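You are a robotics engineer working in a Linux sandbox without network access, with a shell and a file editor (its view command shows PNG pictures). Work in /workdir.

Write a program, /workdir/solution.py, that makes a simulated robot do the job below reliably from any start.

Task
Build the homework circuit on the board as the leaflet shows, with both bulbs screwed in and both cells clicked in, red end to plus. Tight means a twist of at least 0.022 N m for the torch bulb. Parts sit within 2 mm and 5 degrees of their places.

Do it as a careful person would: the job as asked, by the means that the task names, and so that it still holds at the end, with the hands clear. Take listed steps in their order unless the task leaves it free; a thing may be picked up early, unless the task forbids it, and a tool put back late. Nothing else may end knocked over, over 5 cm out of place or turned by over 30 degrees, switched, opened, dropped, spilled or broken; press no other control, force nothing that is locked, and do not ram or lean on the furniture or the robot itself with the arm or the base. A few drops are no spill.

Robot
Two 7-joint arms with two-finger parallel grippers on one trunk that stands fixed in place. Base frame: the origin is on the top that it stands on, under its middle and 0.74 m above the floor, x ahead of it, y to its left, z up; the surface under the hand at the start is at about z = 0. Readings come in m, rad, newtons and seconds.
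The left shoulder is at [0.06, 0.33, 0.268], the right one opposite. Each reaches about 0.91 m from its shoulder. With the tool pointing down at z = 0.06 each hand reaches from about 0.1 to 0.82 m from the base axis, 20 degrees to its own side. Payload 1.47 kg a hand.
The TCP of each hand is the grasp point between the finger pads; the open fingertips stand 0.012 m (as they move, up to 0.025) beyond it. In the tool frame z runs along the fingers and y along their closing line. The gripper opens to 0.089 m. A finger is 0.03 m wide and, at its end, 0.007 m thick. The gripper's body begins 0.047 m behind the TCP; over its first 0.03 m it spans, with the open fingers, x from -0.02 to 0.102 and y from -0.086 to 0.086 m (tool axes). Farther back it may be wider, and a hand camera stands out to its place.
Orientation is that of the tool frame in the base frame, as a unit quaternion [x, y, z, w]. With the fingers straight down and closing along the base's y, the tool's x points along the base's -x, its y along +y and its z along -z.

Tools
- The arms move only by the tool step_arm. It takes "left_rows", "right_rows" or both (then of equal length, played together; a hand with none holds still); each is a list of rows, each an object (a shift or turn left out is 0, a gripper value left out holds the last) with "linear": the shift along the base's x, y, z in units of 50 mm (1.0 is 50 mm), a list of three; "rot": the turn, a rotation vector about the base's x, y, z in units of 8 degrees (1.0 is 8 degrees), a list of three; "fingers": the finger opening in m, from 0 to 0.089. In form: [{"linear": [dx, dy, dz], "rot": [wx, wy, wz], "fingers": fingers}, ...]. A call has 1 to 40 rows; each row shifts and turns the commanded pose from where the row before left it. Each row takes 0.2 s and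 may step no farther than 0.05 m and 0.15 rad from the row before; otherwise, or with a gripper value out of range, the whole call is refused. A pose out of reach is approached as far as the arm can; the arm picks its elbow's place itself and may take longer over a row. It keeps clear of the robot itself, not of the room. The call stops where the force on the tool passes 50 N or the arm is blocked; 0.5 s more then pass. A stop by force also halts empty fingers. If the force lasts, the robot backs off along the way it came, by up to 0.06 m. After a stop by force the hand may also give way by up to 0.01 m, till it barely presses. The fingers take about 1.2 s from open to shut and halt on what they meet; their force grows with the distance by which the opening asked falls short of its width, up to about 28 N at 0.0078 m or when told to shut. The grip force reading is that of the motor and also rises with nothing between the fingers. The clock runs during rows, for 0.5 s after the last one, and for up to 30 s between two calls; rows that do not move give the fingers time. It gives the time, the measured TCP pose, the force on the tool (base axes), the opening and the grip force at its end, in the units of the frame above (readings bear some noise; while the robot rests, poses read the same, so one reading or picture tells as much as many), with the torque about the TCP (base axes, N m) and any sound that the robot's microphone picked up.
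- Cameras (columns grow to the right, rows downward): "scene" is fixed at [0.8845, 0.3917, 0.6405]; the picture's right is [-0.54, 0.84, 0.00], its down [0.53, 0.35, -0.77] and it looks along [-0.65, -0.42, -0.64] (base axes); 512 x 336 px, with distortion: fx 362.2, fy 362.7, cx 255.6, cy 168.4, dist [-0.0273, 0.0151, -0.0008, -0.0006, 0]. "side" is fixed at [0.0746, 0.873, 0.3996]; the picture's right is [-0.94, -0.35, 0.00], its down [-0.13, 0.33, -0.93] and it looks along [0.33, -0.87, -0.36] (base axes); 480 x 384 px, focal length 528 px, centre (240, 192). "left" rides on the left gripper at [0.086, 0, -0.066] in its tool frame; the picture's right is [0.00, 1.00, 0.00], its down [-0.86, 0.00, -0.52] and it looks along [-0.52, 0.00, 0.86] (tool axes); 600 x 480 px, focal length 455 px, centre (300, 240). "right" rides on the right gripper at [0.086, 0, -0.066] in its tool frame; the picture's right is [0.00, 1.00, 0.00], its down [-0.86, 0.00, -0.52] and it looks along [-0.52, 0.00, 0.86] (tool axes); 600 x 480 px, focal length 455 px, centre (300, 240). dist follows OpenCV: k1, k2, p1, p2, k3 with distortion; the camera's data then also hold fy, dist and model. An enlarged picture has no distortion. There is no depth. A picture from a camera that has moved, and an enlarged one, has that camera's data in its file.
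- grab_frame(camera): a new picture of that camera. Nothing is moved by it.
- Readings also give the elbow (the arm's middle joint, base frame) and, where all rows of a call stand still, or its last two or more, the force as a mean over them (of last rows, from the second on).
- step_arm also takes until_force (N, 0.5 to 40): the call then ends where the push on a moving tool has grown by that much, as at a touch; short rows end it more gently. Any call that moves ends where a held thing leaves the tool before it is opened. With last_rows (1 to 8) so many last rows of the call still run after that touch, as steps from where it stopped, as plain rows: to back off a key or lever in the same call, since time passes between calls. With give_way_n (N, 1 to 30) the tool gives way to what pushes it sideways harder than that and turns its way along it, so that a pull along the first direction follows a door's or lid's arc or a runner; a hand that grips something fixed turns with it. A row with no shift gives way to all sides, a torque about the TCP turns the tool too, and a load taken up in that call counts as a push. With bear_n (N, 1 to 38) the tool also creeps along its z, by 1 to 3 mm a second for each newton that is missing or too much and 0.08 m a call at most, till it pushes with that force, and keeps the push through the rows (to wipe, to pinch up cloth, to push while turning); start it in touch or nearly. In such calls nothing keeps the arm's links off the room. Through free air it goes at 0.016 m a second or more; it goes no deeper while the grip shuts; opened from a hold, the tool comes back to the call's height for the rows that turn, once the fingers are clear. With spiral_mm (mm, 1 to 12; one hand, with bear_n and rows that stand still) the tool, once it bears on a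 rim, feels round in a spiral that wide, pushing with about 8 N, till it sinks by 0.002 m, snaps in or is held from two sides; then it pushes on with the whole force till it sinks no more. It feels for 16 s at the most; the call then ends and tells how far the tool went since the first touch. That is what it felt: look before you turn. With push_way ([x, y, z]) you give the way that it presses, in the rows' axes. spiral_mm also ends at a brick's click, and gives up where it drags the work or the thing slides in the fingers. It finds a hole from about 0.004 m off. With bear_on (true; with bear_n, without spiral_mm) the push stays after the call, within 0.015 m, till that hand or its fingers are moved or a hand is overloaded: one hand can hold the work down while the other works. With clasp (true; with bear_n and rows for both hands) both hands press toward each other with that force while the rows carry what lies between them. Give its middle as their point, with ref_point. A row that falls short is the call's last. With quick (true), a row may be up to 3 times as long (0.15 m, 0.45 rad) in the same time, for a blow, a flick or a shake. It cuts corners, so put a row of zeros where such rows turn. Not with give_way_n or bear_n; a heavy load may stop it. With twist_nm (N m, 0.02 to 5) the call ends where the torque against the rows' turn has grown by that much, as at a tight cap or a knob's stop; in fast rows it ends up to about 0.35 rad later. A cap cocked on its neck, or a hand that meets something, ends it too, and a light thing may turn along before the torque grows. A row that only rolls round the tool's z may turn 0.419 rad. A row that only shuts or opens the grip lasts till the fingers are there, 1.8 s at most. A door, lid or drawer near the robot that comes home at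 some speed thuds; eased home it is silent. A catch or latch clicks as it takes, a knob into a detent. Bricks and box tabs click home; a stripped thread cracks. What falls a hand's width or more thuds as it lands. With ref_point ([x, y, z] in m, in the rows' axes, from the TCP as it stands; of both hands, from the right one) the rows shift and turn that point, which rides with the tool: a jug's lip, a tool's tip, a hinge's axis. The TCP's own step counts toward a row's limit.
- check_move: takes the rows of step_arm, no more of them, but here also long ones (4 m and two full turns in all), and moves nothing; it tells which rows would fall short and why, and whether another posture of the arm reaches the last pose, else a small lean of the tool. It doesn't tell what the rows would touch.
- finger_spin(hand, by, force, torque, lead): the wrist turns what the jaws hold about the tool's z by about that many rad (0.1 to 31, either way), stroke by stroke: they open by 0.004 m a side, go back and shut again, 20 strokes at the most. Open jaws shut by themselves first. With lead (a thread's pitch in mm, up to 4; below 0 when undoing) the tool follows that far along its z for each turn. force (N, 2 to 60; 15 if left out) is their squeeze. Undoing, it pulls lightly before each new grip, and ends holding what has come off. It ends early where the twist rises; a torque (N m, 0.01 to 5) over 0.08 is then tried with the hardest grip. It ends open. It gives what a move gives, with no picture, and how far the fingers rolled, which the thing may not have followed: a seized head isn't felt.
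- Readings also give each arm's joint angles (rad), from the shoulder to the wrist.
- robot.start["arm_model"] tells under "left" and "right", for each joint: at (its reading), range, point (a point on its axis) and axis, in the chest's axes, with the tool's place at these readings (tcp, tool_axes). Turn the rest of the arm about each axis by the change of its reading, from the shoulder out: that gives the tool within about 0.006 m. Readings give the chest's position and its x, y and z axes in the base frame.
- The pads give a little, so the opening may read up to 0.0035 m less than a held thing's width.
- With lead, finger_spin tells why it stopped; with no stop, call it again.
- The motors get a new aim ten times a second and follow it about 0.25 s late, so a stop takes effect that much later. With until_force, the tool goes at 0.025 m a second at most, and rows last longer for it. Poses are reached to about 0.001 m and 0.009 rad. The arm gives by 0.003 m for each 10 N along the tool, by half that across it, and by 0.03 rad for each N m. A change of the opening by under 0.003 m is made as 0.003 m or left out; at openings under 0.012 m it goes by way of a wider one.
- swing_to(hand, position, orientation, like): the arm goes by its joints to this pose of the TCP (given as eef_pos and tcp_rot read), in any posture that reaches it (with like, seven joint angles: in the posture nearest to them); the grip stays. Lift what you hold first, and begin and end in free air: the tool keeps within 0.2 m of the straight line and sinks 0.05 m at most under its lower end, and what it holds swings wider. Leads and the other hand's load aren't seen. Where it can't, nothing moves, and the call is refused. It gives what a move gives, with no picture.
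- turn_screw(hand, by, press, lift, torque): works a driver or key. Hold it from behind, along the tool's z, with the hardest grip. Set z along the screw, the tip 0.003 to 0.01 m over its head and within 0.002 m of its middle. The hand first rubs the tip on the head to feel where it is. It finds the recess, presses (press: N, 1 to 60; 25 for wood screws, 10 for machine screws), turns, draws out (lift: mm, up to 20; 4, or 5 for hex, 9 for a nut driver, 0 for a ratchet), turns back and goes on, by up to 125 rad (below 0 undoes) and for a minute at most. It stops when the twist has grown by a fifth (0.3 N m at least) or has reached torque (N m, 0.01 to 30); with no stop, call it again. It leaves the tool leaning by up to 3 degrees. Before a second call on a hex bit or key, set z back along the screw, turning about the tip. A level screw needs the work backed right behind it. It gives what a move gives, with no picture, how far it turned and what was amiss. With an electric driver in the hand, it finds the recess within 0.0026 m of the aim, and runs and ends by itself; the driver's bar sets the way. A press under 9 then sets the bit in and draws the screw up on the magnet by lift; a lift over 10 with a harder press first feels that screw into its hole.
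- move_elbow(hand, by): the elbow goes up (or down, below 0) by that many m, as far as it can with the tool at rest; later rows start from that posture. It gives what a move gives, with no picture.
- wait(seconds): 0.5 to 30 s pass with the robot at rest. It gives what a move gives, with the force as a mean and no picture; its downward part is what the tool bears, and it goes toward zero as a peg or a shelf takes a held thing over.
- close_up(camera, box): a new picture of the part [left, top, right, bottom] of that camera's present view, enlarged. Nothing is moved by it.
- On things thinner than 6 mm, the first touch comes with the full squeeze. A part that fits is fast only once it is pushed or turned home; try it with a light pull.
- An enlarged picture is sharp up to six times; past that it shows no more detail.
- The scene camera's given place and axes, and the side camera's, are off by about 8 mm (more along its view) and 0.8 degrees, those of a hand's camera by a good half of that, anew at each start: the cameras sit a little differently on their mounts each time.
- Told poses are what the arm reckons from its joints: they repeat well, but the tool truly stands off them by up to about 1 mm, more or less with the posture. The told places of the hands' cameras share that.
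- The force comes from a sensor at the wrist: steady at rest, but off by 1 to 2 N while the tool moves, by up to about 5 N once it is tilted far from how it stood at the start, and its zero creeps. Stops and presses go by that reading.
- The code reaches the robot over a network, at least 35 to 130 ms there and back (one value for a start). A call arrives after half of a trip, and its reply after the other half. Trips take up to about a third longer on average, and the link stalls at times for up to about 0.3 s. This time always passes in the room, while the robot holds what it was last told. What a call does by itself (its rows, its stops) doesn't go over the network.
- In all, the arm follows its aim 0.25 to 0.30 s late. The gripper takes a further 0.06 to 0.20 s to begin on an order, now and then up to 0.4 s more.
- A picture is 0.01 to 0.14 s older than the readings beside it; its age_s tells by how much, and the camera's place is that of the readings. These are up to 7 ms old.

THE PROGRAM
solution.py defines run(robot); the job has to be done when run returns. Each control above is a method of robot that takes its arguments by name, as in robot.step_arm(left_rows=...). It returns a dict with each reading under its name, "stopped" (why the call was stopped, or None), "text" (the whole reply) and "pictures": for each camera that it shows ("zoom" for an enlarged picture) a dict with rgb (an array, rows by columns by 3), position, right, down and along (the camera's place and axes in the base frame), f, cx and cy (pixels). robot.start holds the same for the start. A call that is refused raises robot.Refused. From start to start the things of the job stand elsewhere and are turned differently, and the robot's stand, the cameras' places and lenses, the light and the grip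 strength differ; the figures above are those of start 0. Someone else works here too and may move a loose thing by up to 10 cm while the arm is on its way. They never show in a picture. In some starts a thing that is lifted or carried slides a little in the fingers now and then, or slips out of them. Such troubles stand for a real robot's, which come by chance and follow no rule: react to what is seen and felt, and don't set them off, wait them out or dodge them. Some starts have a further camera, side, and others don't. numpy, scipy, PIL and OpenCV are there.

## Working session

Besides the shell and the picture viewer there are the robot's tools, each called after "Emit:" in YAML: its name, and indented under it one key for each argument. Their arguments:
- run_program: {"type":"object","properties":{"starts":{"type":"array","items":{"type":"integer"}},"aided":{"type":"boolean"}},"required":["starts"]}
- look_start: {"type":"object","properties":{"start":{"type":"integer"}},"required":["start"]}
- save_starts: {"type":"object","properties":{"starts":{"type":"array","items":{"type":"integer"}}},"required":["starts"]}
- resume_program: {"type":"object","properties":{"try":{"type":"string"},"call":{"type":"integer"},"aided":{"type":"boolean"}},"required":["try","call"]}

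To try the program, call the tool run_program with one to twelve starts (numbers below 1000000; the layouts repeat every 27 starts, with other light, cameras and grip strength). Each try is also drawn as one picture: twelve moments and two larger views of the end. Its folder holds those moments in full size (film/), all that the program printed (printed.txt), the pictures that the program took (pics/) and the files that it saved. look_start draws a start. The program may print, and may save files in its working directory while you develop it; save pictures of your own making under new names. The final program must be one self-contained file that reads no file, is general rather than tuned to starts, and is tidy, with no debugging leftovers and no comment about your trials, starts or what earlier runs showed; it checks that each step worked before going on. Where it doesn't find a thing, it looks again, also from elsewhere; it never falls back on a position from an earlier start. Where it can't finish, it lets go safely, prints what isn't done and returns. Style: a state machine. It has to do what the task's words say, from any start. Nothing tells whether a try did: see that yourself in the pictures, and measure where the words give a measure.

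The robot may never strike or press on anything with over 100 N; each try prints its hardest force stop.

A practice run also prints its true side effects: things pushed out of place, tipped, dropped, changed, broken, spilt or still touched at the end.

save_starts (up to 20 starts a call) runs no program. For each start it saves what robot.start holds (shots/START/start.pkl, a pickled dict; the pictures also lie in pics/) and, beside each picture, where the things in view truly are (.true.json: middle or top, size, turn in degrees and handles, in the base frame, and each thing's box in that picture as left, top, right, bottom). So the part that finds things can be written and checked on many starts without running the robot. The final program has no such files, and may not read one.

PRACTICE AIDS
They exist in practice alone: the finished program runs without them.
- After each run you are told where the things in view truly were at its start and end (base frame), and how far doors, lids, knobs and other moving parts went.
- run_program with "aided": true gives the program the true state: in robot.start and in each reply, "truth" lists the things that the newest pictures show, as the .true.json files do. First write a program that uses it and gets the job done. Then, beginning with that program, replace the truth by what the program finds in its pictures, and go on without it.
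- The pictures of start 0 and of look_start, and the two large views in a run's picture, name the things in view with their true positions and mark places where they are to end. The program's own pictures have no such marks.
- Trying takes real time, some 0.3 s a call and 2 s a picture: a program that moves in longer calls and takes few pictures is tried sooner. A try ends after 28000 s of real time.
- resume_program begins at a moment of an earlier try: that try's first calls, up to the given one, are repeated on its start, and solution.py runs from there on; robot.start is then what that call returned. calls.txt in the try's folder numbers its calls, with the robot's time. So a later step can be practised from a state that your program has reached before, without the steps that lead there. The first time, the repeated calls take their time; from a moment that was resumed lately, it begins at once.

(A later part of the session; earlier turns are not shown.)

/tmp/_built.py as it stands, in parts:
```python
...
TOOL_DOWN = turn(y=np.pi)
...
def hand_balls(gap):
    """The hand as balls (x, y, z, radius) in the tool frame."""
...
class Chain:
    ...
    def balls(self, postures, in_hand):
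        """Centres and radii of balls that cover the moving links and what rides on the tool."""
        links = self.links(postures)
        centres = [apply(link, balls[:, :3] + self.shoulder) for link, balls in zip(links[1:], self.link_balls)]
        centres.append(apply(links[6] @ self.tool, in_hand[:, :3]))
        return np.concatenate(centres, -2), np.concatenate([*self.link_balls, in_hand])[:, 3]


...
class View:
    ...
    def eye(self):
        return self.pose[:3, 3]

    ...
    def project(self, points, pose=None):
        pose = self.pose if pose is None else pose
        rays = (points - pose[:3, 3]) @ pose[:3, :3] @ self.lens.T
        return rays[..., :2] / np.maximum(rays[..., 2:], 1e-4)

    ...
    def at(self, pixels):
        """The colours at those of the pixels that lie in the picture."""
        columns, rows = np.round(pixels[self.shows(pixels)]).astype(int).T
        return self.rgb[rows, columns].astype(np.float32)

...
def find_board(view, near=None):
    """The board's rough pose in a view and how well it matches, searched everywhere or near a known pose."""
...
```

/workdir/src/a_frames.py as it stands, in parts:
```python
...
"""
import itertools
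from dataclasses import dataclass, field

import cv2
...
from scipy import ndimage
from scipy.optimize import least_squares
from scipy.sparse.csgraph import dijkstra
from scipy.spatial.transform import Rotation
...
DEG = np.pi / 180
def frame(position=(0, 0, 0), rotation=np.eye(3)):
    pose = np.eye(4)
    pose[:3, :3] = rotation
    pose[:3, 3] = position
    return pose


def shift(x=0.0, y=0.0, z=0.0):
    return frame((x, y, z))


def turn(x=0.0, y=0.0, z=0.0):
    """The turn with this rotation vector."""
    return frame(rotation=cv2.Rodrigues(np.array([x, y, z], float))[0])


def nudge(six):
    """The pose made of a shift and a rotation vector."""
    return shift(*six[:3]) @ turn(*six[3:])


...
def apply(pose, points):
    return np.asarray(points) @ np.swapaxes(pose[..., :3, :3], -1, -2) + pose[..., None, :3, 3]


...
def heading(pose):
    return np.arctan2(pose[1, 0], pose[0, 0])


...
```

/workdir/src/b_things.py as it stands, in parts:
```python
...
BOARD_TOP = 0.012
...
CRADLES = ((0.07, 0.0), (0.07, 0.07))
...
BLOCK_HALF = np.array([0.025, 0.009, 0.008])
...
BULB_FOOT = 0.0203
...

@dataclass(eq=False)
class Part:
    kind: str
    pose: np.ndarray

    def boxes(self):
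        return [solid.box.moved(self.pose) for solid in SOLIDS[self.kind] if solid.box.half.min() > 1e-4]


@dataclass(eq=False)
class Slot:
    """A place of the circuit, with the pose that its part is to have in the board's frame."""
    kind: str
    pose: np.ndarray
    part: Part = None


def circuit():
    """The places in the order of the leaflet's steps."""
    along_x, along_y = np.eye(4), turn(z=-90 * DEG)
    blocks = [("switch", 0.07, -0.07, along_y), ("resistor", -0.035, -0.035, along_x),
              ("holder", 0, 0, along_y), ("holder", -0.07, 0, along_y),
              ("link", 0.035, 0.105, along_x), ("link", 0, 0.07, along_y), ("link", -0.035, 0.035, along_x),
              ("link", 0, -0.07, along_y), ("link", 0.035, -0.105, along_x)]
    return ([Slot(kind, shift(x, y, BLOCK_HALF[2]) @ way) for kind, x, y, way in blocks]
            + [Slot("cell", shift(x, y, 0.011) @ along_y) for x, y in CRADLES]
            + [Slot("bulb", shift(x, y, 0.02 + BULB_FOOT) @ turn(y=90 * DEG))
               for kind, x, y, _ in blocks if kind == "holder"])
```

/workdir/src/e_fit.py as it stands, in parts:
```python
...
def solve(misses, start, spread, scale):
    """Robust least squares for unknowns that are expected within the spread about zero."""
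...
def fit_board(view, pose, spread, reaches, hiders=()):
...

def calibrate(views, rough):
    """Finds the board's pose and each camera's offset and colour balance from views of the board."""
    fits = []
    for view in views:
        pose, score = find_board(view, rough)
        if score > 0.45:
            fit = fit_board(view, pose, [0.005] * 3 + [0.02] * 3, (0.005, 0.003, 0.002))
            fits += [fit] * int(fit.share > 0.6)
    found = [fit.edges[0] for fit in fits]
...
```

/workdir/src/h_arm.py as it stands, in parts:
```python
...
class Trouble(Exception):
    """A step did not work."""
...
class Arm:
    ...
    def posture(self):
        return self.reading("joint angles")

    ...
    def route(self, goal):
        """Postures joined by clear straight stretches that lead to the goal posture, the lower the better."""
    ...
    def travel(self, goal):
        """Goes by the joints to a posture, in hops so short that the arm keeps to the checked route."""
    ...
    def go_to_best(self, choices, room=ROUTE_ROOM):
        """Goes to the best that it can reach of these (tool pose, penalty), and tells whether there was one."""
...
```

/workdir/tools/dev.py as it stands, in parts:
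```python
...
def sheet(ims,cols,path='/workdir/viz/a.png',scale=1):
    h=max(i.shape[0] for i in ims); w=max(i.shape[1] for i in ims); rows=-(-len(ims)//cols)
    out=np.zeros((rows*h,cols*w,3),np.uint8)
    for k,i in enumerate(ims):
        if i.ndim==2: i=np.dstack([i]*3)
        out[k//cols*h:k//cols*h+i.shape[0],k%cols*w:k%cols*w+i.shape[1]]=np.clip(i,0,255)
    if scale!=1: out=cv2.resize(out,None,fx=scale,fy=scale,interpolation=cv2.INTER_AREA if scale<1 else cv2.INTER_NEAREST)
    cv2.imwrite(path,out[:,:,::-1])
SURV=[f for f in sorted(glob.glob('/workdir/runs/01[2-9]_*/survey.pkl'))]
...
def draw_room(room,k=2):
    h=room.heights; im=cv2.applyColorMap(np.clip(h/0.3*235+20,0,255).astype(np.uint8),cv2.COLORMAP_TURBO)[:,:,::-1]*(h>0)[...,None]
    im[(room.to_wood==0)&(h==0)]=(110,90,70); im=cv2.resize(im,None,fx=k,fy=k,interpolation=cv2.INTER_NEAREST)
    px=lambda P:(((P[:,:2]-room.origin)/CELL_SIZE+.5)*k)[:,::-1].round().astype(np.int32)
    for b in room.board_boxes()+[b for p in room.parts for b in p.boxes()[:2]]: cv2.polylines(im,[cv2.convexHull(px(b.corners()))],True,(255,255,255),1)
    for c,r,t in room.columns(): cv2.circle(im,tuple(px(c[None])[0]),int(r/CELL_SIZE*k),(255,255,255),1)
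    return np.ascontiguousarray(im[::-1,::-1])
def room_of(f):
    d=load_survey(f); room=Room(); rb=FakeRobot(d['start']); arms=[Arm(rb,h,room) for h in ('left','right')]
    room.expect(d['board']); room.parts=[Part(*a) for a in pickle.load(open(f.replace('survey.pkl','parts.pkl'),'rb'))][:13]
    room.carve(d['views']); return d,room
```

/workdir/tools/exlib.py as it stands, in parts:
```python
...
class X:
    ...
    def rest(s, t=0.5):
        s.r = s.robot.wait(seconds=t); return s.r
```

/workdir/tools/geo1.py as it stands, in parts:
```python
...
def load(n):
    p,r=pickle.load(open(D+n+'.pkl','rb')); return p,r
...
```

```bash
cd /workdir; cat src/g_room.py src/h_arm.py
```

```text
# ---------------------------------------------------------------------------------------------------------------------
# What the arms must keep clear of
# ---------------------------------------------------------------------------------------------------------------------

CLUTTER_TOP = 0.3
UNDER_SHOULDER = 0.18
CELL_SIZE = 0.004
LAYER = 0.006
WOODWORK_TOP = 0.035
BASE_COLUMNS = ((0.066, 0.014), (0.05, 0.27))
TRUNK_COLUMNS = ((0.065, 0.115), (0.025, 2.0))


def column_distance(points, place, radius, top):
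    beside, above = np.linalg.norm(points[..., :2] - place, axis=-1) - radius, points[..., 2] - top
    return np.hypot(np.maximum(beside, 0), np.maximum(above, 0)) + np.minimum(np.maximum(beside, above), 0)


def silhouettes(view, boxes, margin):
    mask = np.zeros(view.rgb.shape[:2], np.uint8)
    for box in boxes:
        corners = Box(box.pose, box.half + margin).corners()
        if ((corners - view.eye) @ view.pose[:3, 2]).min() > 0.01:
            cv2.fillConvexPoly(mask, cv2.convexHull(np.round(view.project(corners)).astype(np.int32)), 1)
    return mask > 0


def woodwork(view):
    """Which pixels show wood, and which of them show a lighter wood than the table's."""
    colours = cv2.GaussianBlur(view.colours(), None, 1.0)
    hue, saturation, value = cv2.split(cv2.cvtColor(colours, cv2.COLOR_RGB2HSV))
    wood = likeness(colours, "wood") > 0.5
    if wood.sum() < 1000:
        return wood, wood
    around = cv2.blur(value * wood, (151, 151)) / (cv2.blur(wood.astype(np.float32), (151, 151)) + 1e-3)
    saturation = saturation * value / (value + 6)
    richer, brighter = saturation - np.median(saturation[wood]), value / np.median(value[wood])
    wood &= (richer > -0.17) & ((richer < 0.06) | (brighter < 1.35))
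    return wood, wood & (brighter > 1.25) & (value > 1.15 * around)


class Room:
    """The things on the table: the board and the parts as boxes, all else as heights on a grid."""

    def __init__(self):
        self.arms, self.parts = [], []
        self.board = self.origin = self.places = self.heights = self.to_wood = self.field = None

    def expect(self, board):
        """Takes the table around the board to be full of things, except under the arms' shoulders."""
        self.board = board
        self.origin = np.array([-0.2, board[1, 3] - 0.8])
        self.places = self.origin + np.moveaxis(np.mgrid[:275, :400], 0, -1) * CELL_SIZE
        self.heights = np.full(self.places.shape[:2], CLUTTER_TOP)
        self.to_wood = np.ones(self.heights.shape)
        near_board = abs(self.places[..., 1] - board[1, 3]) < 0.6
        for arm in self.arms:
            offset = self.places - arm.chain.shoulder[:2]
            self.heights[(np.linalg.norm(offset, axis=-1) < 0.2) & (near_board | (offset[..., 0] < 0.1))] = UNDER_SHOULDER
        self.measure()

    def columns(self):
        return ([(arm.chain.shoulder[:2], *size) for arm in self.arms for size in BASE_COLUMNS]
                + [(np.zeros(2), *size) for size in TRUNK_COLUMNS])

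    def board_boxes(self):
        plate = Box.between((*-BOARD_HALF, -BOARD_TOP), (*BOARD_HALF, 0))
        return [box.moved(self.board) for box in (plate, *CRADLE_BOXES)]

    def carve(self, views):
        """Lowers the heights wherever a view looks through to the bare table, the board or a part."""
        shape = self.heights.shape
        levels = np.arange(0.003, CLUTTER_TOP, LAYER)
        free, blocked = np.zeros((2, len(levels), *shape), np.uint8)
        bright, plain = np.zeros((2, *shape))
        known = self.board_boxes() + [box for part in self.parts for box in part.boxes()]
        for view in views:
            hidden = silhouettes(view, view.fingers(), 0.003)
            wood, lighter = woodwork(view)
            bare = cv2.erode((wood | silhouettes(view, known, 0.005)).astype(np.uint8), np.ones((5, 5))) * ~hidden
            verdict = np.dstack([bare, (bare == 0) & ~hidden]).astype(np.uint8) * 255
            for index, level in enumerate(levels):
                flat = view.plan(verdict, self.origin, CELL_SIZE, shape, level) > 128
                free[index] += flat[..., 0]
                blocked[index] += flat[..., 1]
            bright += view.plan((lighter & ~hidden).astype(np.float32), self.origin, CELL_SIZE, shape, 0.008)
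            plain += view.plan((wood & ~lighter & ~hidden).astype(np.float32), self.origin, CELL_SIZE, shape, 0.008)
        standing = np.logical_and.accumulate(free == 0)
        reach = ndimage.maximum_filter(standing, (5, 13, 13))
        solid = standing | ((free == 0) & (blocked >= 3) & reach)
        heights = (solid * (levels + LAYER / 2)[:, None, None].astype(np.float32)).max(0)
        for place, radius, _ in self.columns():
            heights[np.linalg.norm(self.places - place, axis=-1) < radius + 0.025] = 0
        self.heights = np.minimum(self.heights, heights)
        wooden = ndimage.binary_opening(ndimage.binary_closing(bright > plain, iterations=3), iterations=3)
        self.to_wood = ndimage.distance_transform_edt(~ndimage.binary_fill_holes(wooden)) * CELL_SIZE
        self.measure()

    def measure(self):
        """Tabulates the distance from the heights."""
        levels = np.arange(0, CLUTTER_TOP + 0.1, LAYER)
        squares = np.full((len(levels), *self.heights.shape), 1.0, np.float32)
        for index, level in enumerate(levels[levels < self.heights.max()]):
            beside = cv2.distanceTransform((self.heights <= level + 1e-4).astype(np.uint8), cv2.DIST_L2, 5)
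            beside = (np.clip(beside, 0.5, 100) - 0.5) * CELL_SIZE
            above = np.maximum(levels[index:] - level - LAYER, 0).astype(np.float32)
            np.minimum(squares[index:], beside ** 2 + above[:, None, None] ** 2, out=squares[index:])
        self.field = np.sqrt(squares)

    def cells(self, points):
        return np.moveaxis((points[..., :2] - self.origin) / CELL_SIZE, -1, 0)

    def wood_distance(self, points):
        """How far points are, seen from above, from the low wooden things that the heights leave out."""
        return ndimage.map_coordinates(self.to_wood, self.cells(points), order=1, mode="nearest")

    def clearance(self, centres, radii, ignore=()):
        """How far each ball keeps from the table and from the things on it."""
        levels = centres[..., 2]
        room = ndimage.map_coordinates(self.field, [levels / LAYER, *self.cells(centres)], order=1, mode="nearest")
        room = np.minimum(room, levels)
        low = levels - radii < 0.09
        points = centres[low]
        if len(points):
            near = np.hypot(self.wood_distance(points), np.maximum(points[:, 2] - WOODWORK_TOP, 0))
            near[np.broadcast_to(radii, low.shape)[low] < 0.015] = 1.0
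            span = Box.between(points.min(0), points.max(0))
            parts = [part for part in self.parts if part not in ignore and span.distance(part.pose[:3, 3]) < 0.1]
            for box in self.board_boxes() + [box for part in parts for box in part.boxes()]:
                near = np.minimum(near, box.distance(points))
            room[low] = np.minimum(room[low], near)
        return room - radii

    def fixed_clearance(self, centres, radii):
        """How far each ball keeps from the arms' bases and from the trunk."""
        return np.min([column_distance(centres, *column) for column in self.columns()], axis=0) - radii

    def arm_clearance(self, arm, postures, in_hand, ignore):
        centres, radii = arm.chain.balls(postures, in_hand)
        room = self.clearance(centres, radii, ignore).min(1)
        room = np.minimum(room, self.fixed_clearance(centres[:, 4:], radii[4:]).min(1))
        pairs = [(centres[:, LOWER_ARM], radii[LOWER_ARM], centres[:, UPPER_ARM], radii[UPPER_ARM])]
        pairs += [(centres, radii, *other.chain.balls(other.posture[None], hand_balls(other.gap)[::3]))
                  for other in self.arms if other is not arm]
        for a, a_radii, b, b_radii in pairs:
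            squares = (a * a).sum(-1)[..., None] + (b * b).sum(-1)[:, None] - 2 * a @ np.swapaxes(b, 1, 2)
            room = np.minimum(room, (np.sqrt(np.maximum(squares, 0)) - a_radii[:, None] - b_radii).min((1, 2)))
        return room


# ---------------------------------------------------------------------------------------------------------------------
# Moving an arm
# ---------------------------------------------------------------------------------------------------------------------

ROW_SHIFT = 0.05
ROW_TURN = 8 * DEG
JOINT_EFFORT = np.array([1.0, 1.0, 0.8, 0.8, 0.5, 0.5, 0.3])
ROUTE_ROOM = 0.02
NO_LOAD = np.zeros((0, 4))


class Trouble(Exception):
    """A step did not work."""


class NoRoute(Trouble):
    """An arm cannot be sent where it is wanted."""


class Arm:
    def __init__(self, robot, hand, room):
        self.robot, self.hand, self.room = robot, hand, room
        self.chain = Chain(robot.start, hand)
        self.camera = Camera()
        self.reply = robot.start
        self.aim = self.tool
        self.load = NO_LOAD
        self.parked = None
        self.dice = np.random.default_rng(0)
        room.arms.append(self)

    def reading(self, name):
        return np.array(self.reply[f"{self.hand}_{name}"])

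    @property
    def tool(self):
        return frame(self.reading("eef_pos"), Rotation.from_quat(self.reading("tcp_rot")).as_matrix())

    @property
    def posture(self):
        return self.reading("joint angles")

    @property
    def gap(self):
        return float(self.reading("finger_gap"))

    def call(self, control, **arguments):
        try:
            self.reply = getattr(self.robot, control)(**arguments)
        except self.robot.Refused as refusal:
            raise NoRoute(f"{control} was refused: {refusal}") from refusal
        return self.reply["stopped"]

    def step(self, rows, **options):
        return self.call("step_arm", **{f"{self.hand}_rows": rows}, **options)

    def rows_to(self, goal, stride):
        way, spin = goal[:3, 3] - self.aim[:3, 3], rotation_vector(goal @ inverse(self.aim))
        count = int(np.clip(np.ceil(max(np.linalg.norm(way) / stride, np.linalg.norm(spin) / 0.1)), 1, 36))
        return [{"linear": list(way / count / ROW_SHIFT), "rot": list(spin / count / ROW_TURN)}] * count

    def line(self, goal, stride=0.015, **options):
        """Moves straight toward the goal, and tells whether the tool got there."""
        stopped = self.step(self.rows_to(goal, stride) + [{}], **options)
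        distance, angle = apart(self.tool, goal)
        arrived = not stopped and distance < 0.004 and angle < 3 * DEG
        self.aim = goal if arrived else self.tool
        return arrived

    def set_fingers(self, gap):
        self.step([{"fingers": float(gap)}])
        self.step([{}] * 2)

    def look(self):
        return View(self.robot.grab_frame(camera=self.hand)["pictures"][self.hand], self.camera, self.gap)

    def look_closely(self, points, most=3.0):
        """An enlarged picture of the region that these points span."""
        view = View(self.robot.start["pictures"][self.hand], self.camera)
        pixels = view.project(points, self.tool @ CAMERA_MOUNT @ self.camera.offset)
        size = np.minimum(view.size * max((np.ptp(pixels, axis=0) / view.size).max() + 0.06, 1 / most), view.size)
        corner = np.clip((pixels.min(0) + pixels.max(0) - size) / 2, 0, view.size - size)
        box = [int(edge) for edge in (*corner, *(corner + size))]
        return View(self.robot.close_up(camera=self.hand, box=box)["pictures"]["zoom"], self.camera, self.gap)

    def clearance(self, postures, gap=None, ignore=()):
        """By how much the arm and its load keep clear of everything in each posture."""
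        in_hand = np.vstack([hand_balls(self.gap if gap is None else gap), self.load])
        return self.room.arm_clearance(self, postures, in_hand, ignore)

    def best_posture(self, tool, gap=None, room=0.0, ignore=()):
        """The easiest clear posture for a tool pose and its cost, or None."""
        postures = self.chain.postures(tool)
        costs = self.chain.strain(postures) + 0.15 * np.linalg.norm((postures - self.posture) * JOINT_EFFORT, axis=1)
        order = costs.argsort()[:40:2]
        clear = order[self.clearance(postures[order], gap, ignore) >= room] if len(order) else order
        return (postures[clear[0]], costs[clear[0]]) if len(clear) else None

    def waypoints(self, start, goal):
        """Postures by way of which the arm may go: its ends lifted, and others strewn between them."""
        lifted = []
        for posture in (start, goal):
            for _ in range(8):
                posture = self.chain.nearest(shift(z=0.04) @ self.chain.tool_pose(posture), posture)
                if posture is None:
                    break
                lifted.append(posture)
        ends = np.array([start, goal] + lifted)
        a, b = ends[self.dice.integers(len(ends), size=(2, 160))]
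        strewn = a + (b - a) * self.dice.random((160, 1)) + self.dice.normal(size=(160, 7)) * np.geomspace(
            0.1, 0.7, 160)[:, None]
        strewn = np.clip(strewn, self.chain.low + 0.15, self.chain.high - 0.15)
        return np.vstack([ends, strewn[self.clearance(strewn) >= ROUTE_ROOM]])

    def route(self, goal):
        """Postures joined by clear straight stretches that lead to the goal posture, the lower the better."""
        nodes = np.array([self.posture, goal])
        ends = self.chain.tool_pose(nodes)[:, :3, 3]
        slack = np.minimum(self.clearance(nodes), 0) - 0.001

        def is_clear(a, b):
            postures = np.linspace(a, b, 3 + int(np.linalg.norm((b - a) * JOINT_EFFORT) / 0.025))
            away = np.linalg.norm(self.chain.tool_pose(postures)[:, None, :3, 3] - ends, axis=-1)
            return (self.clearance(postures) >= np.minimum((slack + 0.15 * away).min(1), ROUTE_ROOM)).all()

        if is_clear(*nodes):
            return nodes
        nodes = self.waypoints(*nodes)
        tools = self.chain.tool_pose(nodes)
        toll = 0.1 + 2 * tools[:, 2, 3] * (len(self.load) > 0) + 0.5 * (1 + tools[:, 2, 2])
        costs = np.linalg.norm((nodes[:, None] - nodes) * JOINT_EFFORT, axis=-1) + toll[:, None] + toll
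        checked = {}
        for _ in range(600):
            before = dijkstra(costs, indices=0, return_predecessors=True)[1]
            if before[1] < 0:
                break
            path = [1]
            while path[0] != 0:
                path.insert(0, before[path[0]])
            for leg in zip(path, path[1:]):
                checked[leg] = checked.get(leg) or is_clear(*nodes[list(leg)])
                if not checked[leg]:
                    costs[leg] = costs[leg[::-1]] = np.inf
                    break
            else:
                return nodes[path]
        raise NoRoute("there is no clear way for the arm")

    def travel(self, goal):
        """Goes by the joints to a posture, in hops so short that the arm keeps to the checked route."""
        nodes = self.route(goal)
        for a, b in zip(nodes, nodes[1:]):
            hops = 1 + int(np.linalg.norm((b - a) * JOINT_EFFORT) / 0.7)
            for posture in np.linspace(a, b, hops + 1)[1:]:
                tool = self.chain.tool_pose(posture)
                stopped = self.call("swing_to", hand=self.hand, position=list(tool[:3, 3]), like=list(posture),
                                    orientation=list(Rotation.from_matrix(tool[:3, :3]).as_quat()))
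                self.aim = self.tool if stopped else tool
                if stopped or abs(self.posture - posture).max() > 0.3:
                    raise Trouble(f"the {self.hand} arm did not get to where it was sent: {stopped}")

    def go_to_best(self, choices, room=ROUTE_ROOM):
        """Goes to the best that it can reach of these (tool pose, penalty), and tells whether there was one."""
        ranked = []
        for tool, penalty in choices:
            if len(ranked) < 3 or penalty < ranked[2][0]:
                found = self.best_posture(tool, room=room)
                ranked = sorted(ranked + [(found[1] + penalty, found[0])] if found else ranked, key=lambda item: item[0])
        for _, posture in ranked[:3]:
            try:
                self.travel(posture)
                return True
            except NoRoute:
                continue
        return False

    def park(self):
        """Goes up, and out to the arm's own side as far as there is room."""
        if self.parked is None or apart(self.tool, self.parked)[0] > 0.02:
            side, stand = np.sign(self.chain.shoulder[1]), shift(*self.chain.shoulder[:2])
            choices = [(stand @ turn(z=side * out * DEG) @ shift(0.38, 0, 0.4) @ turn(z=np.pi) @ TOOL_DOWN,
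                        (80 - out) / 100) for out in range(80, -21, -20)]
            if not self.go_to_best(choices):
                raise Trouble(f"the {self.hand} arm finds no way to its resting place")
            self.parked = self.tool

    def aim_camera(self, eyes, target, rolls=np.arange(0, 360, 30) * DEG):
        """Takes the camera to the best of these (place, penalty) from which it can look at the target."""
        choices = []
        for (eye, penalty), roll in itertools.product(eyes, rolls):
            along = unit(target - eye)
            right = unit(np.cross(along, (np.cos(roll), np.sin(roll), 0)))
            tool = frame(eye, np.stack([right, np.cross(along, right), along], 1)) @ inverse(CAMERA_MOUNT)
            choices.append((tool, penalty + 1 + tool[2, 2]))
        return self.go_to_best(sorted(choices, key=lambda choice: choice[1]))
```

```bash
cd /workdir; cat src/i_plan.py tools/dev.py tools/survey_exp.py; cat /tmp/t15.py
```

```text
# ---------------------------------------------------------------------------------------------------------------------
# Choosing how to move a part
# ---------------------------------------------------------------------------------------------------------------------

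HOVER = 0.055
FINGER_ROOM = 0.0045
EASY = 4.0


@dataclass(frozen=True)
class Grip:
    """A way to take a lying part: by its sides or its ends, from either way, leaning and off its middle."""
    by_ends: bool
    flipped: bool
    lean: int
    offset: float

    def width(self, part):
        if part.kind == "bulb":
            return BULB_FOOT + 0.0087 if self.by_ends else 2 * GLASS_RADIUS
        if self.by_ends:
            return 2 * BLOCK_HALF[0]
        return 2 * (CELL_RADIUS if part.kind == "cell" else BLOCK_HALF[1 if abs(part.pose[2, 2]) > 0.7 else 2])

    def opening(self, part):
        return self.width(part) + 2 * FINGER_ROOM

    def tool(self, part):
        """The tool pose that puts the pads on the part, with the fingertips just clear of what it lies on."""
        lean = self.lean * DEG
        middle = part.pose @ shift(0.0058 if part.kind == "bulb" and self.by_ends else 0)
        slope = 0 if part.kind == "bulb" else -np.arcsin(part.pose[2, 0])
        footprint = shift(*middle[:3, 3]) @ turn(z=heading(part.pose)) @ turn(y=slope)
        depth = 0.006 if self.lean else 0.005 if part.kind in ("cell", "bulb") else 0.0042
        pad_x = -0.0107 * np.clip(self.lean / 35, -1, 1)
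        pad_z = fingertip(self.width(part)) - (depth - (0.0155 - abs(pad_x)) * abs(np.sin(lean))) / np.cos(lean)
        return (footprint @ turn(z=np.pi * (self.flipped + self.by_ends / 2)) @ shift(self.offset) @ turn(y=lean)
                @ TOOL_DOWN @ shift(-pad_x, 0, -pad_z))

    def cost(self):
        return 0.5 * self.by_ends + 60 * abs(self.offset) + 0.025 * abs(self.lean)

    def fits_slot(self, part):
        """Whether a part taken this way can go straight to its place."""
        if self.by_ends:
            return False
        if part.kind == "bulb":
            return self.flipped and self.lean >= 50
        if part.kind == "cell":
            return self.lean == 0 and self.offset == 0
        return part.pose[2, 2] > 0.9 and abs(self.lean) <= 30 and abs(self.offset) < 0.008


def grips(kind):
    if kind == "bulb":
        sides = [Grip(False, flipped, lean, 0.0) for flipped in (False, True) for lean in (0, 15, -15, 30, -30)]
        sides += [Grip(False, True, lean, 0.0) for lean in (55, 50, 60)]
        sides += [Grip(False, flipped, 0, offset) for flipped in (False, True) for offset in (0.009, -0.009)]
    else:
        sides = [Grip(False, flipped, lean, offset) for flipped in (False, True) for lean in (0, 15, -15, 30, -30)
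                 for offset in (0.0, 0.006, -0.006, 0.014, -0.014)]
    ends = [Grip(True, flipped, lean, offset) for flipped in (False, True) for lean in (0, 20, -20, 45)
            for offset in ((0.0, 0.006, -0.006, 0.011, -0.011) if lean == 0 else (0.0,))]
    return sorted(sides + ends, key=Grip.cost)


@dataclass
class Stance:
    """A clear tool pose, with the posture from which the hand goes straight down to it."""
    tool: np.ndarray
    hover: np.ndarray
    cost: float


@dataclass
class Move:
    """A part's way to its slot, or to a free spot on the table if there is no slot."""
    arm: Arm
    part: Part
    grip: Grip
    pick: Stance
    goal: np.ndarray
    place: Stance
    slot: Slot = None

    @property
    def cost(self):
        return self.pick.cost + self.place.cost + min(self.grip.cost(), 1.0)


class Planner:
    def __init__(self, room):
        self.room = room
        self.failures = []

    def hand_cost(self, tool, gap, ignore):
        """What it costs to have the hand at a pose: nothing in the open, and None where it would touch."""
        balls = hand_balls(gap)
        centres, radii = apply(tool, balls[:, :3]), balls[:, 3]
        room = np.minimum(self.room.clearance(centres, radii, ignore), self.room.fixed_clearance(centres, radii))
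        body, tips = radii > 0.015, radii < 0.005
        if room.min() < 0.0008 or room[body].min() < 0.004:
            return None
        on_wood = self.room.wood_distance(centres[tips]).min() < 0.005
        failed = sum(distance < 0.005 and angle < 12 * DEG for distance, angle in (apart(tool, t) for t in self.failures))
        return 100 * max(0.025 - room[body].min(), 0) + 400 * max(0.003 - room.min(), 0) + 1.5 * on_wood + 4 * failed

    def stance(self, arm, tool, gap, ignore):
        cost = self.hand_cost(tool, gap, ignore)
        found = cost is not None and arm.best_posture(tool, gap, 0.0008, ignore)
        if not found:
            return None
        way_up = [found[0]]
        for height in np.linspace(0, HOVER, 5)[1:]:
            way_up.append(arm.chain.nearest(shift(z=height) @ tool, way_up[-1]))
            if way_up[-1] is None:
                return None
        if arm.clearance(np.array(way_up), gap, ignore).min() < 0.0008:
            return None
        swivel = np.linalg.norm(way_up[-1] - way_up[0])
        return Stance(tool, way_up[-1], cost + max(arm.chain.strain(way_up[0]), arm.chain.strain(way_up[-1])) + swivel)

    def picks(self, part, usable):
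        for grip, arm in itertools.product(filter(usable, grips(part.kind)), self.room.arms):
            stance = self.stance(arm, grip.tool(part), grip.opening(part), (part,))
            if stance:
                yield arm, grip, stance

    def seats(self, slot):
        """The poses in which a part fills a slot."""
        seat = self.room.board @ slot.pose
        if slot.kind == "bulb":
            return [seat @ turn(x=roll) for roll in np.arange(0, 360, 20) * DEG]
        return [seat] if slot.kind == "cell" else [seat, seat @ turn(z=np.pi)]

    def placing(self, arm, part, hold, gap, goals, ignore):
        """The best (goal, stance) for a held part, or None."""
        stances = [(goal, self.stance(arm, goal @ inverse(hold), gap, (part, *ignore))) for goal in goals]
        return min((item for item in stances if item[1]), key=lambda item: item[1].cost, default=None)

    def direct(self, part, slot, ignore=(), placings=None):
        """The best move that takes a part straight to its slot, or None."""
        best, placings = None, {} if placings is None else placings
        for arm, grip, pick in self.picks(part, lambda grip: grip.fits_slot(part)):
            if best and best.cost < min(grip.cost(), 1.0) + 0.7:
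                break
            if (arm, grip) not in placings:
                hold = inverse(pick.tool) @ part.pose
                placings[arm, grip] = self.placing(arm, part, hold, grip.opening(part), self.seats(slot), ignore)
            if placings[arm, grip]:
                move = Move(arm, part, grip, pick, *placings[arm, grip], slot)
                best = move if best is None or move.cost < best.cost else best
        return best

    def free_spots(self, part):
        """Roomy places on the table, those on the part's way to the board first."""
        middle = self.room.board[:3, 3]
        spots = np.array([(x, middle[1] + y, 0.012) for x in np.arange(0.1, 0.5, 0.02) for y in np.arange(-0.44, 0.45, 0.02)])
        ring = [spots + (0.03 * np.cos(a), 0.03 * np.sin(a), 0.003) for a in np.arange(0, 360, 30) * DEG]
        room = self.room.clearance(np.stack([spots + (0, 0, 0.003), *ring], 1), 0.0, (part,)).min(1)
        body = self.room.fixed_clearance(spots + (0, 0, 0.08), 0.0)
        spots = spots[(room > 0.012) & (body > 0.08) & (self.room.wood_distance(spots) > 0.04)]
        costs = np.linalg.norm(spots - middle, axis=1) + 0.4 * np.linalg.norm(spots - part.pose[:3, 3], axis=1)
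        chosen = []
        for spot in spots[costs.argsort()]:
            if all(np.linalg.norm(spot - other) > 0.05 for other in chosen):
                chosen.append(spot)
        return chosen[:16]

    def lyings(self, part):
        """How to lay a part down: the right way up, or one quarter turn nearer to that."""
        if part.kind == "cell":
            return [shift(z=CELL_RADIUS)]
        if part.kind == "bulb":
            return [shift(z=0.0072) @ BULB_LYING]
        upside_down = part.pose[2, 2] < -0.7
        return resting_poses(part.kind, True)[1:3] if upside_down else [shift(z=BLOCK_HALF[2])]

    def by_way_of_table(self, part, slot):
        """The best move that lays a part where it can be taken to its slot more easily, and what both will cost."""
        upright = part.kind in ("cell", "bulb") or part.pose[2, 2] > 0.7
        picks = sorted(self.picks(part, lambda grip: abs(grip.lean) <= 30 if upright else grip.by_ends and grip.lean > 30),
                       key=lambda pick: pick[2].cost + pick[1].cost())
        picks = [pick for arm in self.room.arms for pick in [pick for pick in picks if pick[0] is arm][:3]]
        best, placings = (None, np.inf), {}
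        for spot, lying in itertools.product(self.free_spots(part) if picks else (), self.lyings(part)):
            for yaw in np.arange(0, 360, 30) * DEG:
                laid = Part(part.kind, shift(*spot[:2]) @ turn(z=yaw) @ lying)
                moves = [Move(arm, part, grip, pick, laid.pose, place) for arm, grip, pick in picks
                         for place in [self.stance(arm, laid.pose @ inverse(part.pose) @ pick.tool,
                                                   grip.opening(part), (part,))] if place]
                move = min(moves, key=lambda move: move.cost, default=None)
                if move is None or move.cost > best[1]:
                    continue
                onward = self.direct(laid, slot, (), placings) if abs(lying[2, 2]) > 0.7 else move
                if onward and move.cost + onward.cost < best[1]:
                    best = (move, move.cost + onward.cost)
            if best[0] and best[1] < best[0].pick.cost + EASY:
                break
        return best

    def plan(self, parts, slot):
        """The next move toward filling a slot with one of these parts, or None."""
        moves = [move for move in (self.direct(part, slot) for part in parts) if move]
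        best = min(moves, key=lambda move: move.cost, default=None)
        if best and best.cost < EASY:
            return best
        for part in parts:
            detour, cost = self.by_way_of_table(part, slot)
            if detour and (best is None or cost + 1.0 < best.cost):
                return detour
        return best


import glob, pickle, time, json, os, sys
_src=''.join(open(f).read() for f in sorted(glob.glob('/workdir/src/[a-y]_*.py')))
open('/tmp/_built.py','w').write(_src)
exec(compile(_src,'/tmp/_built.py','exec'))
np.set_printoptions(precision=3,suppress=True,linewidth=200)
def start_of(st): return pickle.load(open(f'/workdir/shots/{st}/start.pkl','rb'))
def sheet(ims,cols,path='/workdir/viz/a.png',scale=1):
    h=max(i.shape[0] for i in ims); w=max(i.shape[1] for i in ims); rows=-(-len(ims)//cols)
    out=np.zeros((rows*h,cols*w,3),np.uint8)
    for k,i in enumerate(ims):
        if i.ndim==2: i=np.dstack([i]*3)
        out[k//cols*h:k//cols*h+i.shape[0],k%cols*w:k%cols*w+i.shape[1]]=np.clip(i,0,255)
    if scale!=1: out=cv2.resize(out,None,fx=scale,fy=scale,interpolation=cv2.INTER_AREA if scale<1 else cv2.INTER_NEAREST)
    cv2.imwrite(path,out[:,:,::-1])
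SURV=[f for f in sorted(glob.glob('/workdir/runs/01[2-9]_*/survey.pkl'))]
def load_survey(f,cal=True):
    d=pickle.load(open(f,'rb')); cams={'left':Camera(),'right':Camera()}
    d['views']=[View(r['pic'],cams[r['hand']],r['gap']) for r in d['rec']]; d['cams']=cams; d['name']=f.split('/')[-2]
    tr={}
    for r in d['rec']:
        t=r['truth']
        for x in (t if isinstance(t,list) else t['things'] if t else []): tr[x['name'],tuple(x['centre'])]=x
    d['truth']=list(tr.values())
    if cal:
        c=f.replace('survey.pkl','cal.pkl')
        if os.path.exists(c) and cal!='redo':
            d['board'],o=pickle.load(open(c,'rb'))
            for h in cams: cams[h].offset,cams[h].gains=o[h]
        else:
            o=calibrate(d['views'],d['B']); d['board']=o[0] if isinstance(o,tuple) else o; d['found']=o
            pickle.dump((d['board'],{h:(cams[h].offset,cams[h].gains) for h in cams}),open(c,'wb'))
    return d
KIND={'blue link':'link','red switch block':'switch','green resistor block':'resistor','yellow bulb holder':'holder','red-tipped cell':'cell','torch bulb':'bulb'}
def truth_pose(t):
    k=KIND[t['name']]; c=np.array(t['centre'],float)
    if k in('cell','bulb'): return shift(*c)@turn(z=t['yaw']*DEG)
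    return shift(c[0],c[1],c[2]-t['size'][2]/2+0.008)@turn(z=t['yaw']*DEG)
def draw_fit(fit,i=0,size=360,pad=0.25,pts=None):
    e=fit.edges[i]; v=e.view; p=v.project(apply(fit.pose,e.points if pts is None else pts))
    if not len(p): p=v.project(fit.pose[None,:3,3])+[[-30,-30],[30,30]]
    c=(p.min(0)+p.max(0))/2; r=np.ptp(p,axis=0).max()*(0.5+pad)+3; k=size/(2*r)
    im=cv2.warpAffine(v.rgb,np.array([[k,0,-(c[0]-r)*k],[0,k,-(c[1]-r)*k]]),(size,size),flags=cv2.INTER_CUBIC)
    im=(255*(im/255)**0.7).astype(np.uint8)
    p=v.project(apply(fit.pose,e.points)); m=e.misses(fit.pose)
    for a,n,mm in zip(p,e.normals,m):
        A=((a-c+r)*k*16).astype(int); Bq=((a-n*mm-c+r)*k*16).astype(int)
        cv2.line(im,tuple(A),tuple(Bq),(255,0,255),1,cv2.LINE_AA,4); cv2.circle(im,tuple(A),16,(0,255,0) if abs(mm)<1.3 else (255,255,255),-1,cv2.LINE_AA,4)
    cv2.putText(im,'%.2f'%fit.share,(2,14),0,0.5,(255,255,0),1)
    return im
class FakeRobot:
    class Refused(Exception): pass
    def __init__(s,start): s.start=start
def draw_room(room,k=2):
    h=room.heights; im=cv2.applyColorMap(np.clip(h/0.3*235+20,0,255).astype(np.uint8),cv2.COLORMAP_TURBO)[:,:,::-1]*(h>0)[...,None]
    im[(room.to_wood==0)&(h==0)]=(110,90,70); im=cv2.resize(im,None,fx=k,fy=k,interpolation=cv2.INTER_NEAREST)
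    px=lambda P:(((P[:,:2]-room.origin)/CELL_SIZE+.5)*k)[:,::-1].round().astype(np.int32)
    for b in room.board_boxes()+[b for p in room.parts for b in p.boxes()[:2]]: cv2.polylines(im,[cv2.convexHull(px(b.corners()))],True,(255,255,255),1)
    for c,r,t in room.columns(): cv2.circle(im,tuple(px(c[None])[0]),int(r/CELL_SIZE*k),(255,255,255),1)
    return np.ascontiguousarray(im[::-1,::-1])
def room_of(f):
    d=load_survey(f); room=Room(); rb=FakeRobot(d['start']); arms=[Arm(rb,h,room) for h in ('left','right')]
    room.expect(d['board']); room.parts=[Part(*a) for a in pickle.load(open(f.replace('survey.pkl','parts.pkl'),'rb'))][:13]
    room.carve(d['views']); return d,room

ALL_ROLLS = np.arange(0, 360, 30) * DEG
def run(robot):
    import pickle, time
    room = Room(); arms = [Arm(robot, h, room) for h in ('left', 'right')]
    rec = []
    def keep(arm, tag):
        g = robot.grab_frame(camera=arm.hand)
        rec.append(dict(tag=tag, hand=arm.hand, pic=g['pictures'][arm.hand], gap=arm.gap, truth=g.get('truth'), q=[a.posture for a in arms]))
    B, sc = find_board(View(robot.start['pictures']['scene'], Camera()))
    for arm in arms:
        arm.line(shift(z=0.36 - arm.tool[2, 3]) @ arm.aim, stride=0.03)
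    arms[1].park()
    for arm in arms:
        side = np.sign(arm.chain.shoulder[1]); base = arm.chain.shoulder * (1, 1, 0)
        t0 = time.time()
        toward = unit((base - B[:3, 3]) * (1, 1, 0))
        for k, (roll, a) in enumerate(((0, 0), (120, 120), (240, 240))):
            eyes = [(B[:3, 3] + (0.1 * np.cos(a * DEG), 0.1 * np.sin(a * DEG), 0.46) + toward * s, 6 * abs(s), (roll + np.arange(-30, 31, 15)) * DEG) for s in (-0.1, 0, 0.1, 0.2, 0.3)]
            if arm.aim_camera(eyes, B[:3, 3]): keep(arm, 'cal')
            else: print('no cal view', arm.hand, k)
        for j, dy in enumerate((-0.44, -0.22, 0, 0.22, 0.44)):
            for x in (0.14, 0.33, 0.52)[::(-1) ** j]:
                t = np.array([x, B[1, 3] + dy, 0])
                if np.sign(t[1]) != side: continue
                out = unit(t - base)
                eyes = [(t + (0, 0, 0.5) + out * s, 6 * abs(s), ALL_ROLLS) for s in (-0.1, 0, 0.1, 0.2)]
                if arm.aim_camera(eyes, t): keep(arm, 'survey')
                else: print('no view', t)
        arm.park()
        print(arm.hand, round(time.time() - t0), arm.reply['time_s'])
    pickle.dump(dict(rec=rec, B=B, start={k: v for k, v in robot.start.items()}), open('survey.pkl', 'wb'))
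import sys; sys.path.insert(0,'/workdir/tools')
from dev import *
def park(room):
    for a in room.arms:
        side=np.sign(a.chain.shoulder[1])
        for out in range(80,-21,-20):
            f=a.best_posture(shift(*a.chain.shoulder[:2])@turn(z=side*out*DEG)@shift(0.38,0,0.4)@turn(z=np.pi)@TOOL_DOWN,room=0.02)
            if f and a.chain.strain(f[0])<1: a.reply=dict(a.reply); a.reply[a.hand+'_joint angles']=f[0]; break
for f in SURV[int(sys.argv[1]):int(sys.argv[2])]:
    d,room=room_of(f); park(room); pl=Planner(room); slots=circuit(); line=[]; t0=time.time()
    for s in slots:
        for k in range(3):
            parts=[p for p in room.parts if p.kind==s.kind and all(p is not x.part for x in slots)]
            t=time.time(); m=pl.plan(parts,s)
            if m is None: line.append('NONE %s %s'%(s.kind,[p.pose[:2,3] for p in parts])); break
            g=m.grip; line.append('%s%s:%s%s%s%s %.1f%s'%('' if m.slot else '>',s.kind[:3],m.arm.hand[0],'E' if g.by_ends else '',g.lean or '',('%+d'%(g.offset*1000)) if g.offset else '',m.cost,' (%.0fs)'%(time.time()-t) if time.time()-t>2 else ''))
            m.part.pose=m.goal
            if m.slot: s.part=m.part; break
    print(d['name'],round(time.time()-t0),', '.join(line))
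```

View /workdir/start0/pics/000_scene.png

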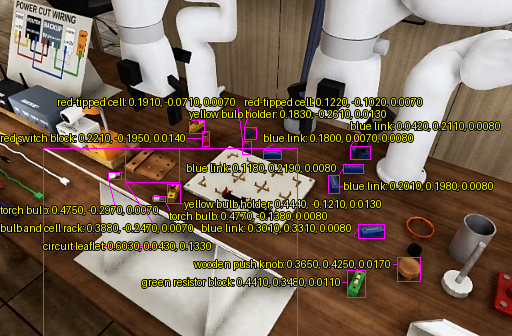

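```bash
cd /workdir; cat > /tmp/t16.py <<'E'
import sys; sys.path.insert(0,'/workdir/tools')
from dev import *
ims=[]
for f in SURV[:4]:
    d,room=room_of(f); ims.append(draw_room(room)[130:,120:-120]); print(d['name'])
sheet(ims,2)
E
python /tmp/t16.py
```

```text
012_start0
013_start15
013_start17
013_start23
```

View /workdir/viz/a.png

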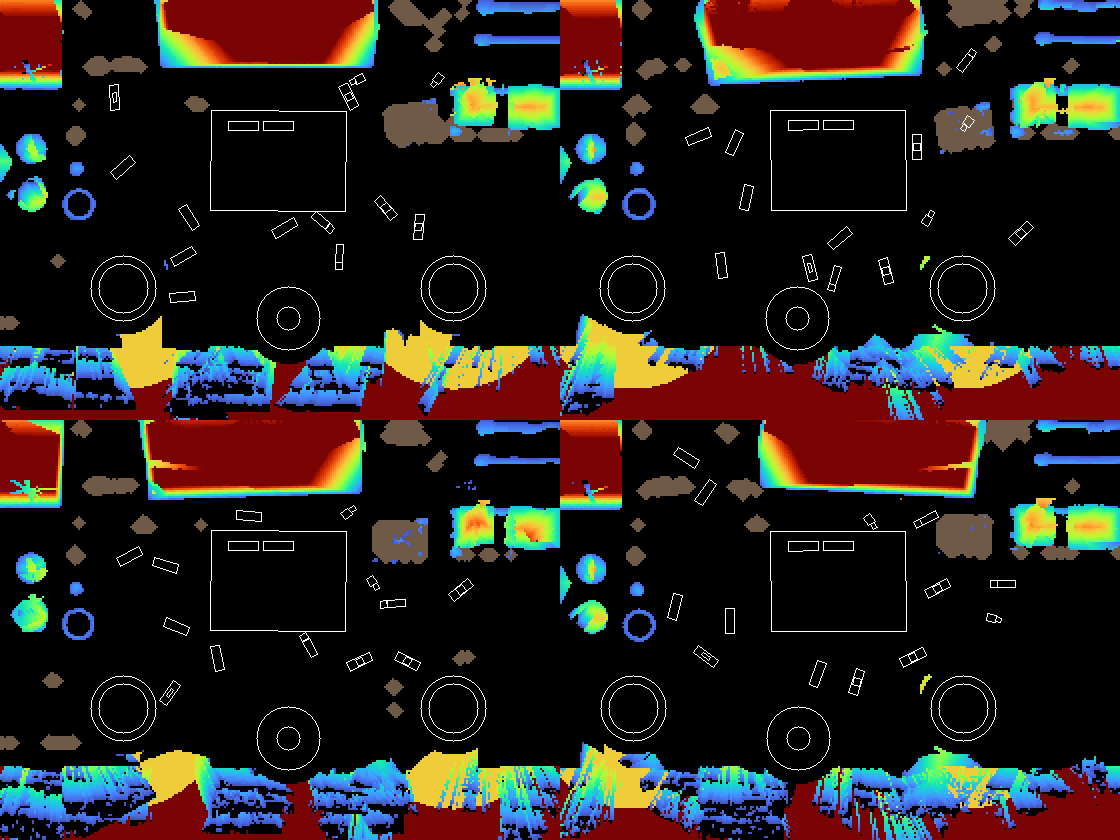

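```bash
cd /workdir; df -h /workdir | tail -1; du -sh runs shots; ls runs/013_start3 runs/013_start3/pics | head -30; cat runs/013_start3/printed.txt; head -20 runs/013_start3/calls.txt; grep -h -i -A3 "spin" runs/01[01]_start0/printed.txt | head -40; python - <<'E'
import pickle
s=pickle.load(open('/workdir/shots/3/start.pkl','rb')); print(list(s['pictures']), [k for k in s])
E
```

```text
/dev/vda        252G  2.0G   80G   3% /
460M	runs
111M	shots
runs/013_start3:
cal.pkl
calls.txt
film
film.png
parts.pkl
pics
printed.txt
solution.py
survey.pkl

runs/013_start3/pics:
000_left.json
000_left.png
000_right.json
000_right.png
000_scene.json
000_scene.png
000_side.json
000_side.png
012_left.json
012_left.png
020_left.json
020_left.png
022_left.json
022_left.png
026_left.json
026_left.png
029_left.json
029_left.png
left 38 53.0
right 38 97.4
1 2.0 s step_arm
2 3.4 s step_arm
3 4.8 s swing_to
4 6.2 s swing_to
5 7.8 s swing_to
6 9.3 s swing_to
7 10.9 s swing_to
8 13.4 s swing_to
9 15.9 s swing_to
10 16.0 s grab_frame
11 17.7 s swing_to
12 19.3 s swing_to
13 21.8 s swing_to
14 24.4 s swing_to
15 26.9 s swing_to
16 27.0 s grab_frame
17 29.1 s swing_to
18 29.1 s grab_frame
19 30.8 s swing_to
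20 32.4 s swing_to
['scene', 'right', 'left', 'side'] ['stopped', 'text', 'time_s', 'left_eef_pos', 'left_tcp_rot', 'left_contact_force', 'left_wrist_torque', 'left_finger_gap', 'left_gripper_force', 'left_joint angles', 'left_elbow', 'right_eef_pos', 'right_tcp_rot', 'right_contact_force', 'right_wrist_torque', 'right_finger_gap', 'right_gripper_force', 'right_joint angles', 'right_elbow', 'chest position', 'chest axes', 'head pan, tilt', 'pictures', 'arm_model']
```

```bash
cd /workdir; python - <<'E'
import re
def sub(f,a,b):
    s=open(f).read(); assert s.count(a)==1,(f,a,s.count(a)); open(f,'w').write(s.replace(a,b))
sub('src/a_frames.py','from scipy.optimize import least_squares\n','')
s=open('src/b_things.py').read()
i=s.index('@dataclass(eq=False)\nclass Slot')
s=s[:i]+'''@dataclass(eq=False)
class Slot:
    """A place of the circuit, with the leaflet's step and the pose that its part is to have in the board's frame."""
    step: int
    kind: str
    pose: np.ndarray
    part: Part = None
    done: bool = False
    setbacks: int = 0

    def __str__(self):
        return f"the {self.kind} at ({self.pose[0, 3]:.3f}, {self.pose[1, 3]:.3f}) on the board"


def circuit():
    """The places in the order of the leaflet's steps."""
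    along_x, along_y = np.eye(4), turn(z=-90 * DEG)
    blocks = [(2, "switch", 0.07, -0.07, along_y), (2, "resistor", -0.035, -0.035, along_x),
              (2, "holder", 0, 0, along_y), (2, "holder", -0.07, 0, along_y),
              (3, "link", 0.035, 0.105, along_x), (3, "link", 0, 0.07, along_y), (3, "link", -0.035, 0.035, along_x),
              (3, "link", 0, -0.07, along_y), (3, "link", 0.035, -0.105, along_x)]
    return ([Slot(step, kind, shift(x, y, BLOCK_HALF[2]) @ way) for step, kind, x, y, way in blocks]
            + [Slot(4, "cell", shift(x, y, 0.011) @ along_y) for x, y in CRADLES]
            + [Slot(4, "bulb", shift(x, y, 0.02 + BULB_FOOT) @ turn(y=90 * DEG))
               for _, kind, x, y, _ in blocks if kind == "holder"])


NEEDED = Counter(slot.kind for slot in circuit())


'''
open('src/b_things.py','w').write(s)
sub('src/a_frames.py','import itertools\n','import itertools\nfrom collections import Counter\n')
s=open('src/e_fit.py').read()
i=s.index('def calibrate(')
s=s[:i]+'''def sight_board(view, rough):
    """The board's fit in a far view, where it may show well off the rough pose, or None."""
    pose, score = find_board(view, rough)
    fit = fit_board(view, pose, [0.005] * 3 + [0.02] * 3, (0.005, 0.003, 0.002))
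    return fit if score > 0.45 and fit.share > 0.6 else None


def calibrate(fits):
    """Finds the board's pose, and each camera's offset and colour balance, from fits of the board."""
    found = [fit.edges[0] for fit in fits]
    cameras = list({id(edges.view.camera): edges.view.camera for edges in found}.values())
    middle = shift(*np.median([fit.pose[:2, 3] for fit in fits], axis=0), BOARD_TOP) @ turn(z=heading(fits[0].pose))

    def misses(unknowns):
        for camera, six in zip(cameras, unknowns[3:].reshape(-1, 6)):
            camera.offset = nudge(six)
        board = middle @ shift(*unknowns[:2]) @ turn(z=unknowns[2])
        return np.concatenate([edges.misses(board) for edges in found])

    spread = [0.1] * 3 + ([0.02] * 3 + [0.05] * 3) * len(cameras)
    unknowns = np.zeros(len(spread))
    for scale in (50, 5, 2.5):
        unknowns = solve(misses, unknowns, spread, scale)
    if np.median(abs(misses(unknowns))) > 2.0:
        raise Trouble("the views of the board disagree")
    board = middle @ shift(*unknowns[:2]) @ turn(z=unknowns[2])
    bare = apply(board, [(x, y, 0) for x in (-0.035, 0.035) for y in (-0.07, 0, 0.07)])
    for camera in cameras:
        tints = np.concatenate([edges.view.at(edges.view.project(bare)) for edges in found if edges.view.camera is camera])
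        camera.gains = (1 / np.median(tints / tints[:, 1:2].clip(1), axis=0)).astype(np.float32)
    return board


'''
open('src/e_fit.py','w').write(s)
sub('src/g_room.py','other.chain.balls(other.posture[None], hand_balls(other.gap)[::3])','other.chain.balls(other.rest[None], hand_balls(other.gap)[::3])')
sub('src/h_arm.py','        self.parked = None\n','        self.rest = self.posture\n')
s=open('src/h_arm.py').read()
i=s.index('    def park(self)'); j=s.index('    def aim_camera')
s=s[:i]+'''    def find_rest(self):
        """Goes up, and out to the arm's own side as far as there is room, and makes that its resting place."""
        side, stand = np.sign(self.chain.shoulder[1]), shift(*self.chain.shoulder[:2])
        choices = [(stand @ turn(z=side * out * DEG) @ shift(0.38, 0, 0.4) @ turn(z=np.pi) @ TOOL_DOWN, (80 - out) / 100)
                   for out in range(80, -21, -20)]
        if not self.go_to_best(choices):
            raise Trouble(f"the {self.hand} arm finds no way to a resting place")
        self.rest = self.posture

    def park(self):
        if abs(self.posture - self.rest).max() > 0.05:
            self.travel(self.rest)

'''+s[j:]
s=s.replace('''        """Goes by the joints to a posture, in hops so short that the arm keeps to the checked route."""
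        nodes = self.route(goal)
''','''        """Goes by the joints to a posture, in hops so short that the arm keeps to the checked route."""
        nodes = self.route(goal)
        for other in self.room.arms:
            if other is not self:
                other.park()
''')
open('src/h_arm.py','w').write(s)
E
```

```text
(no output)
```

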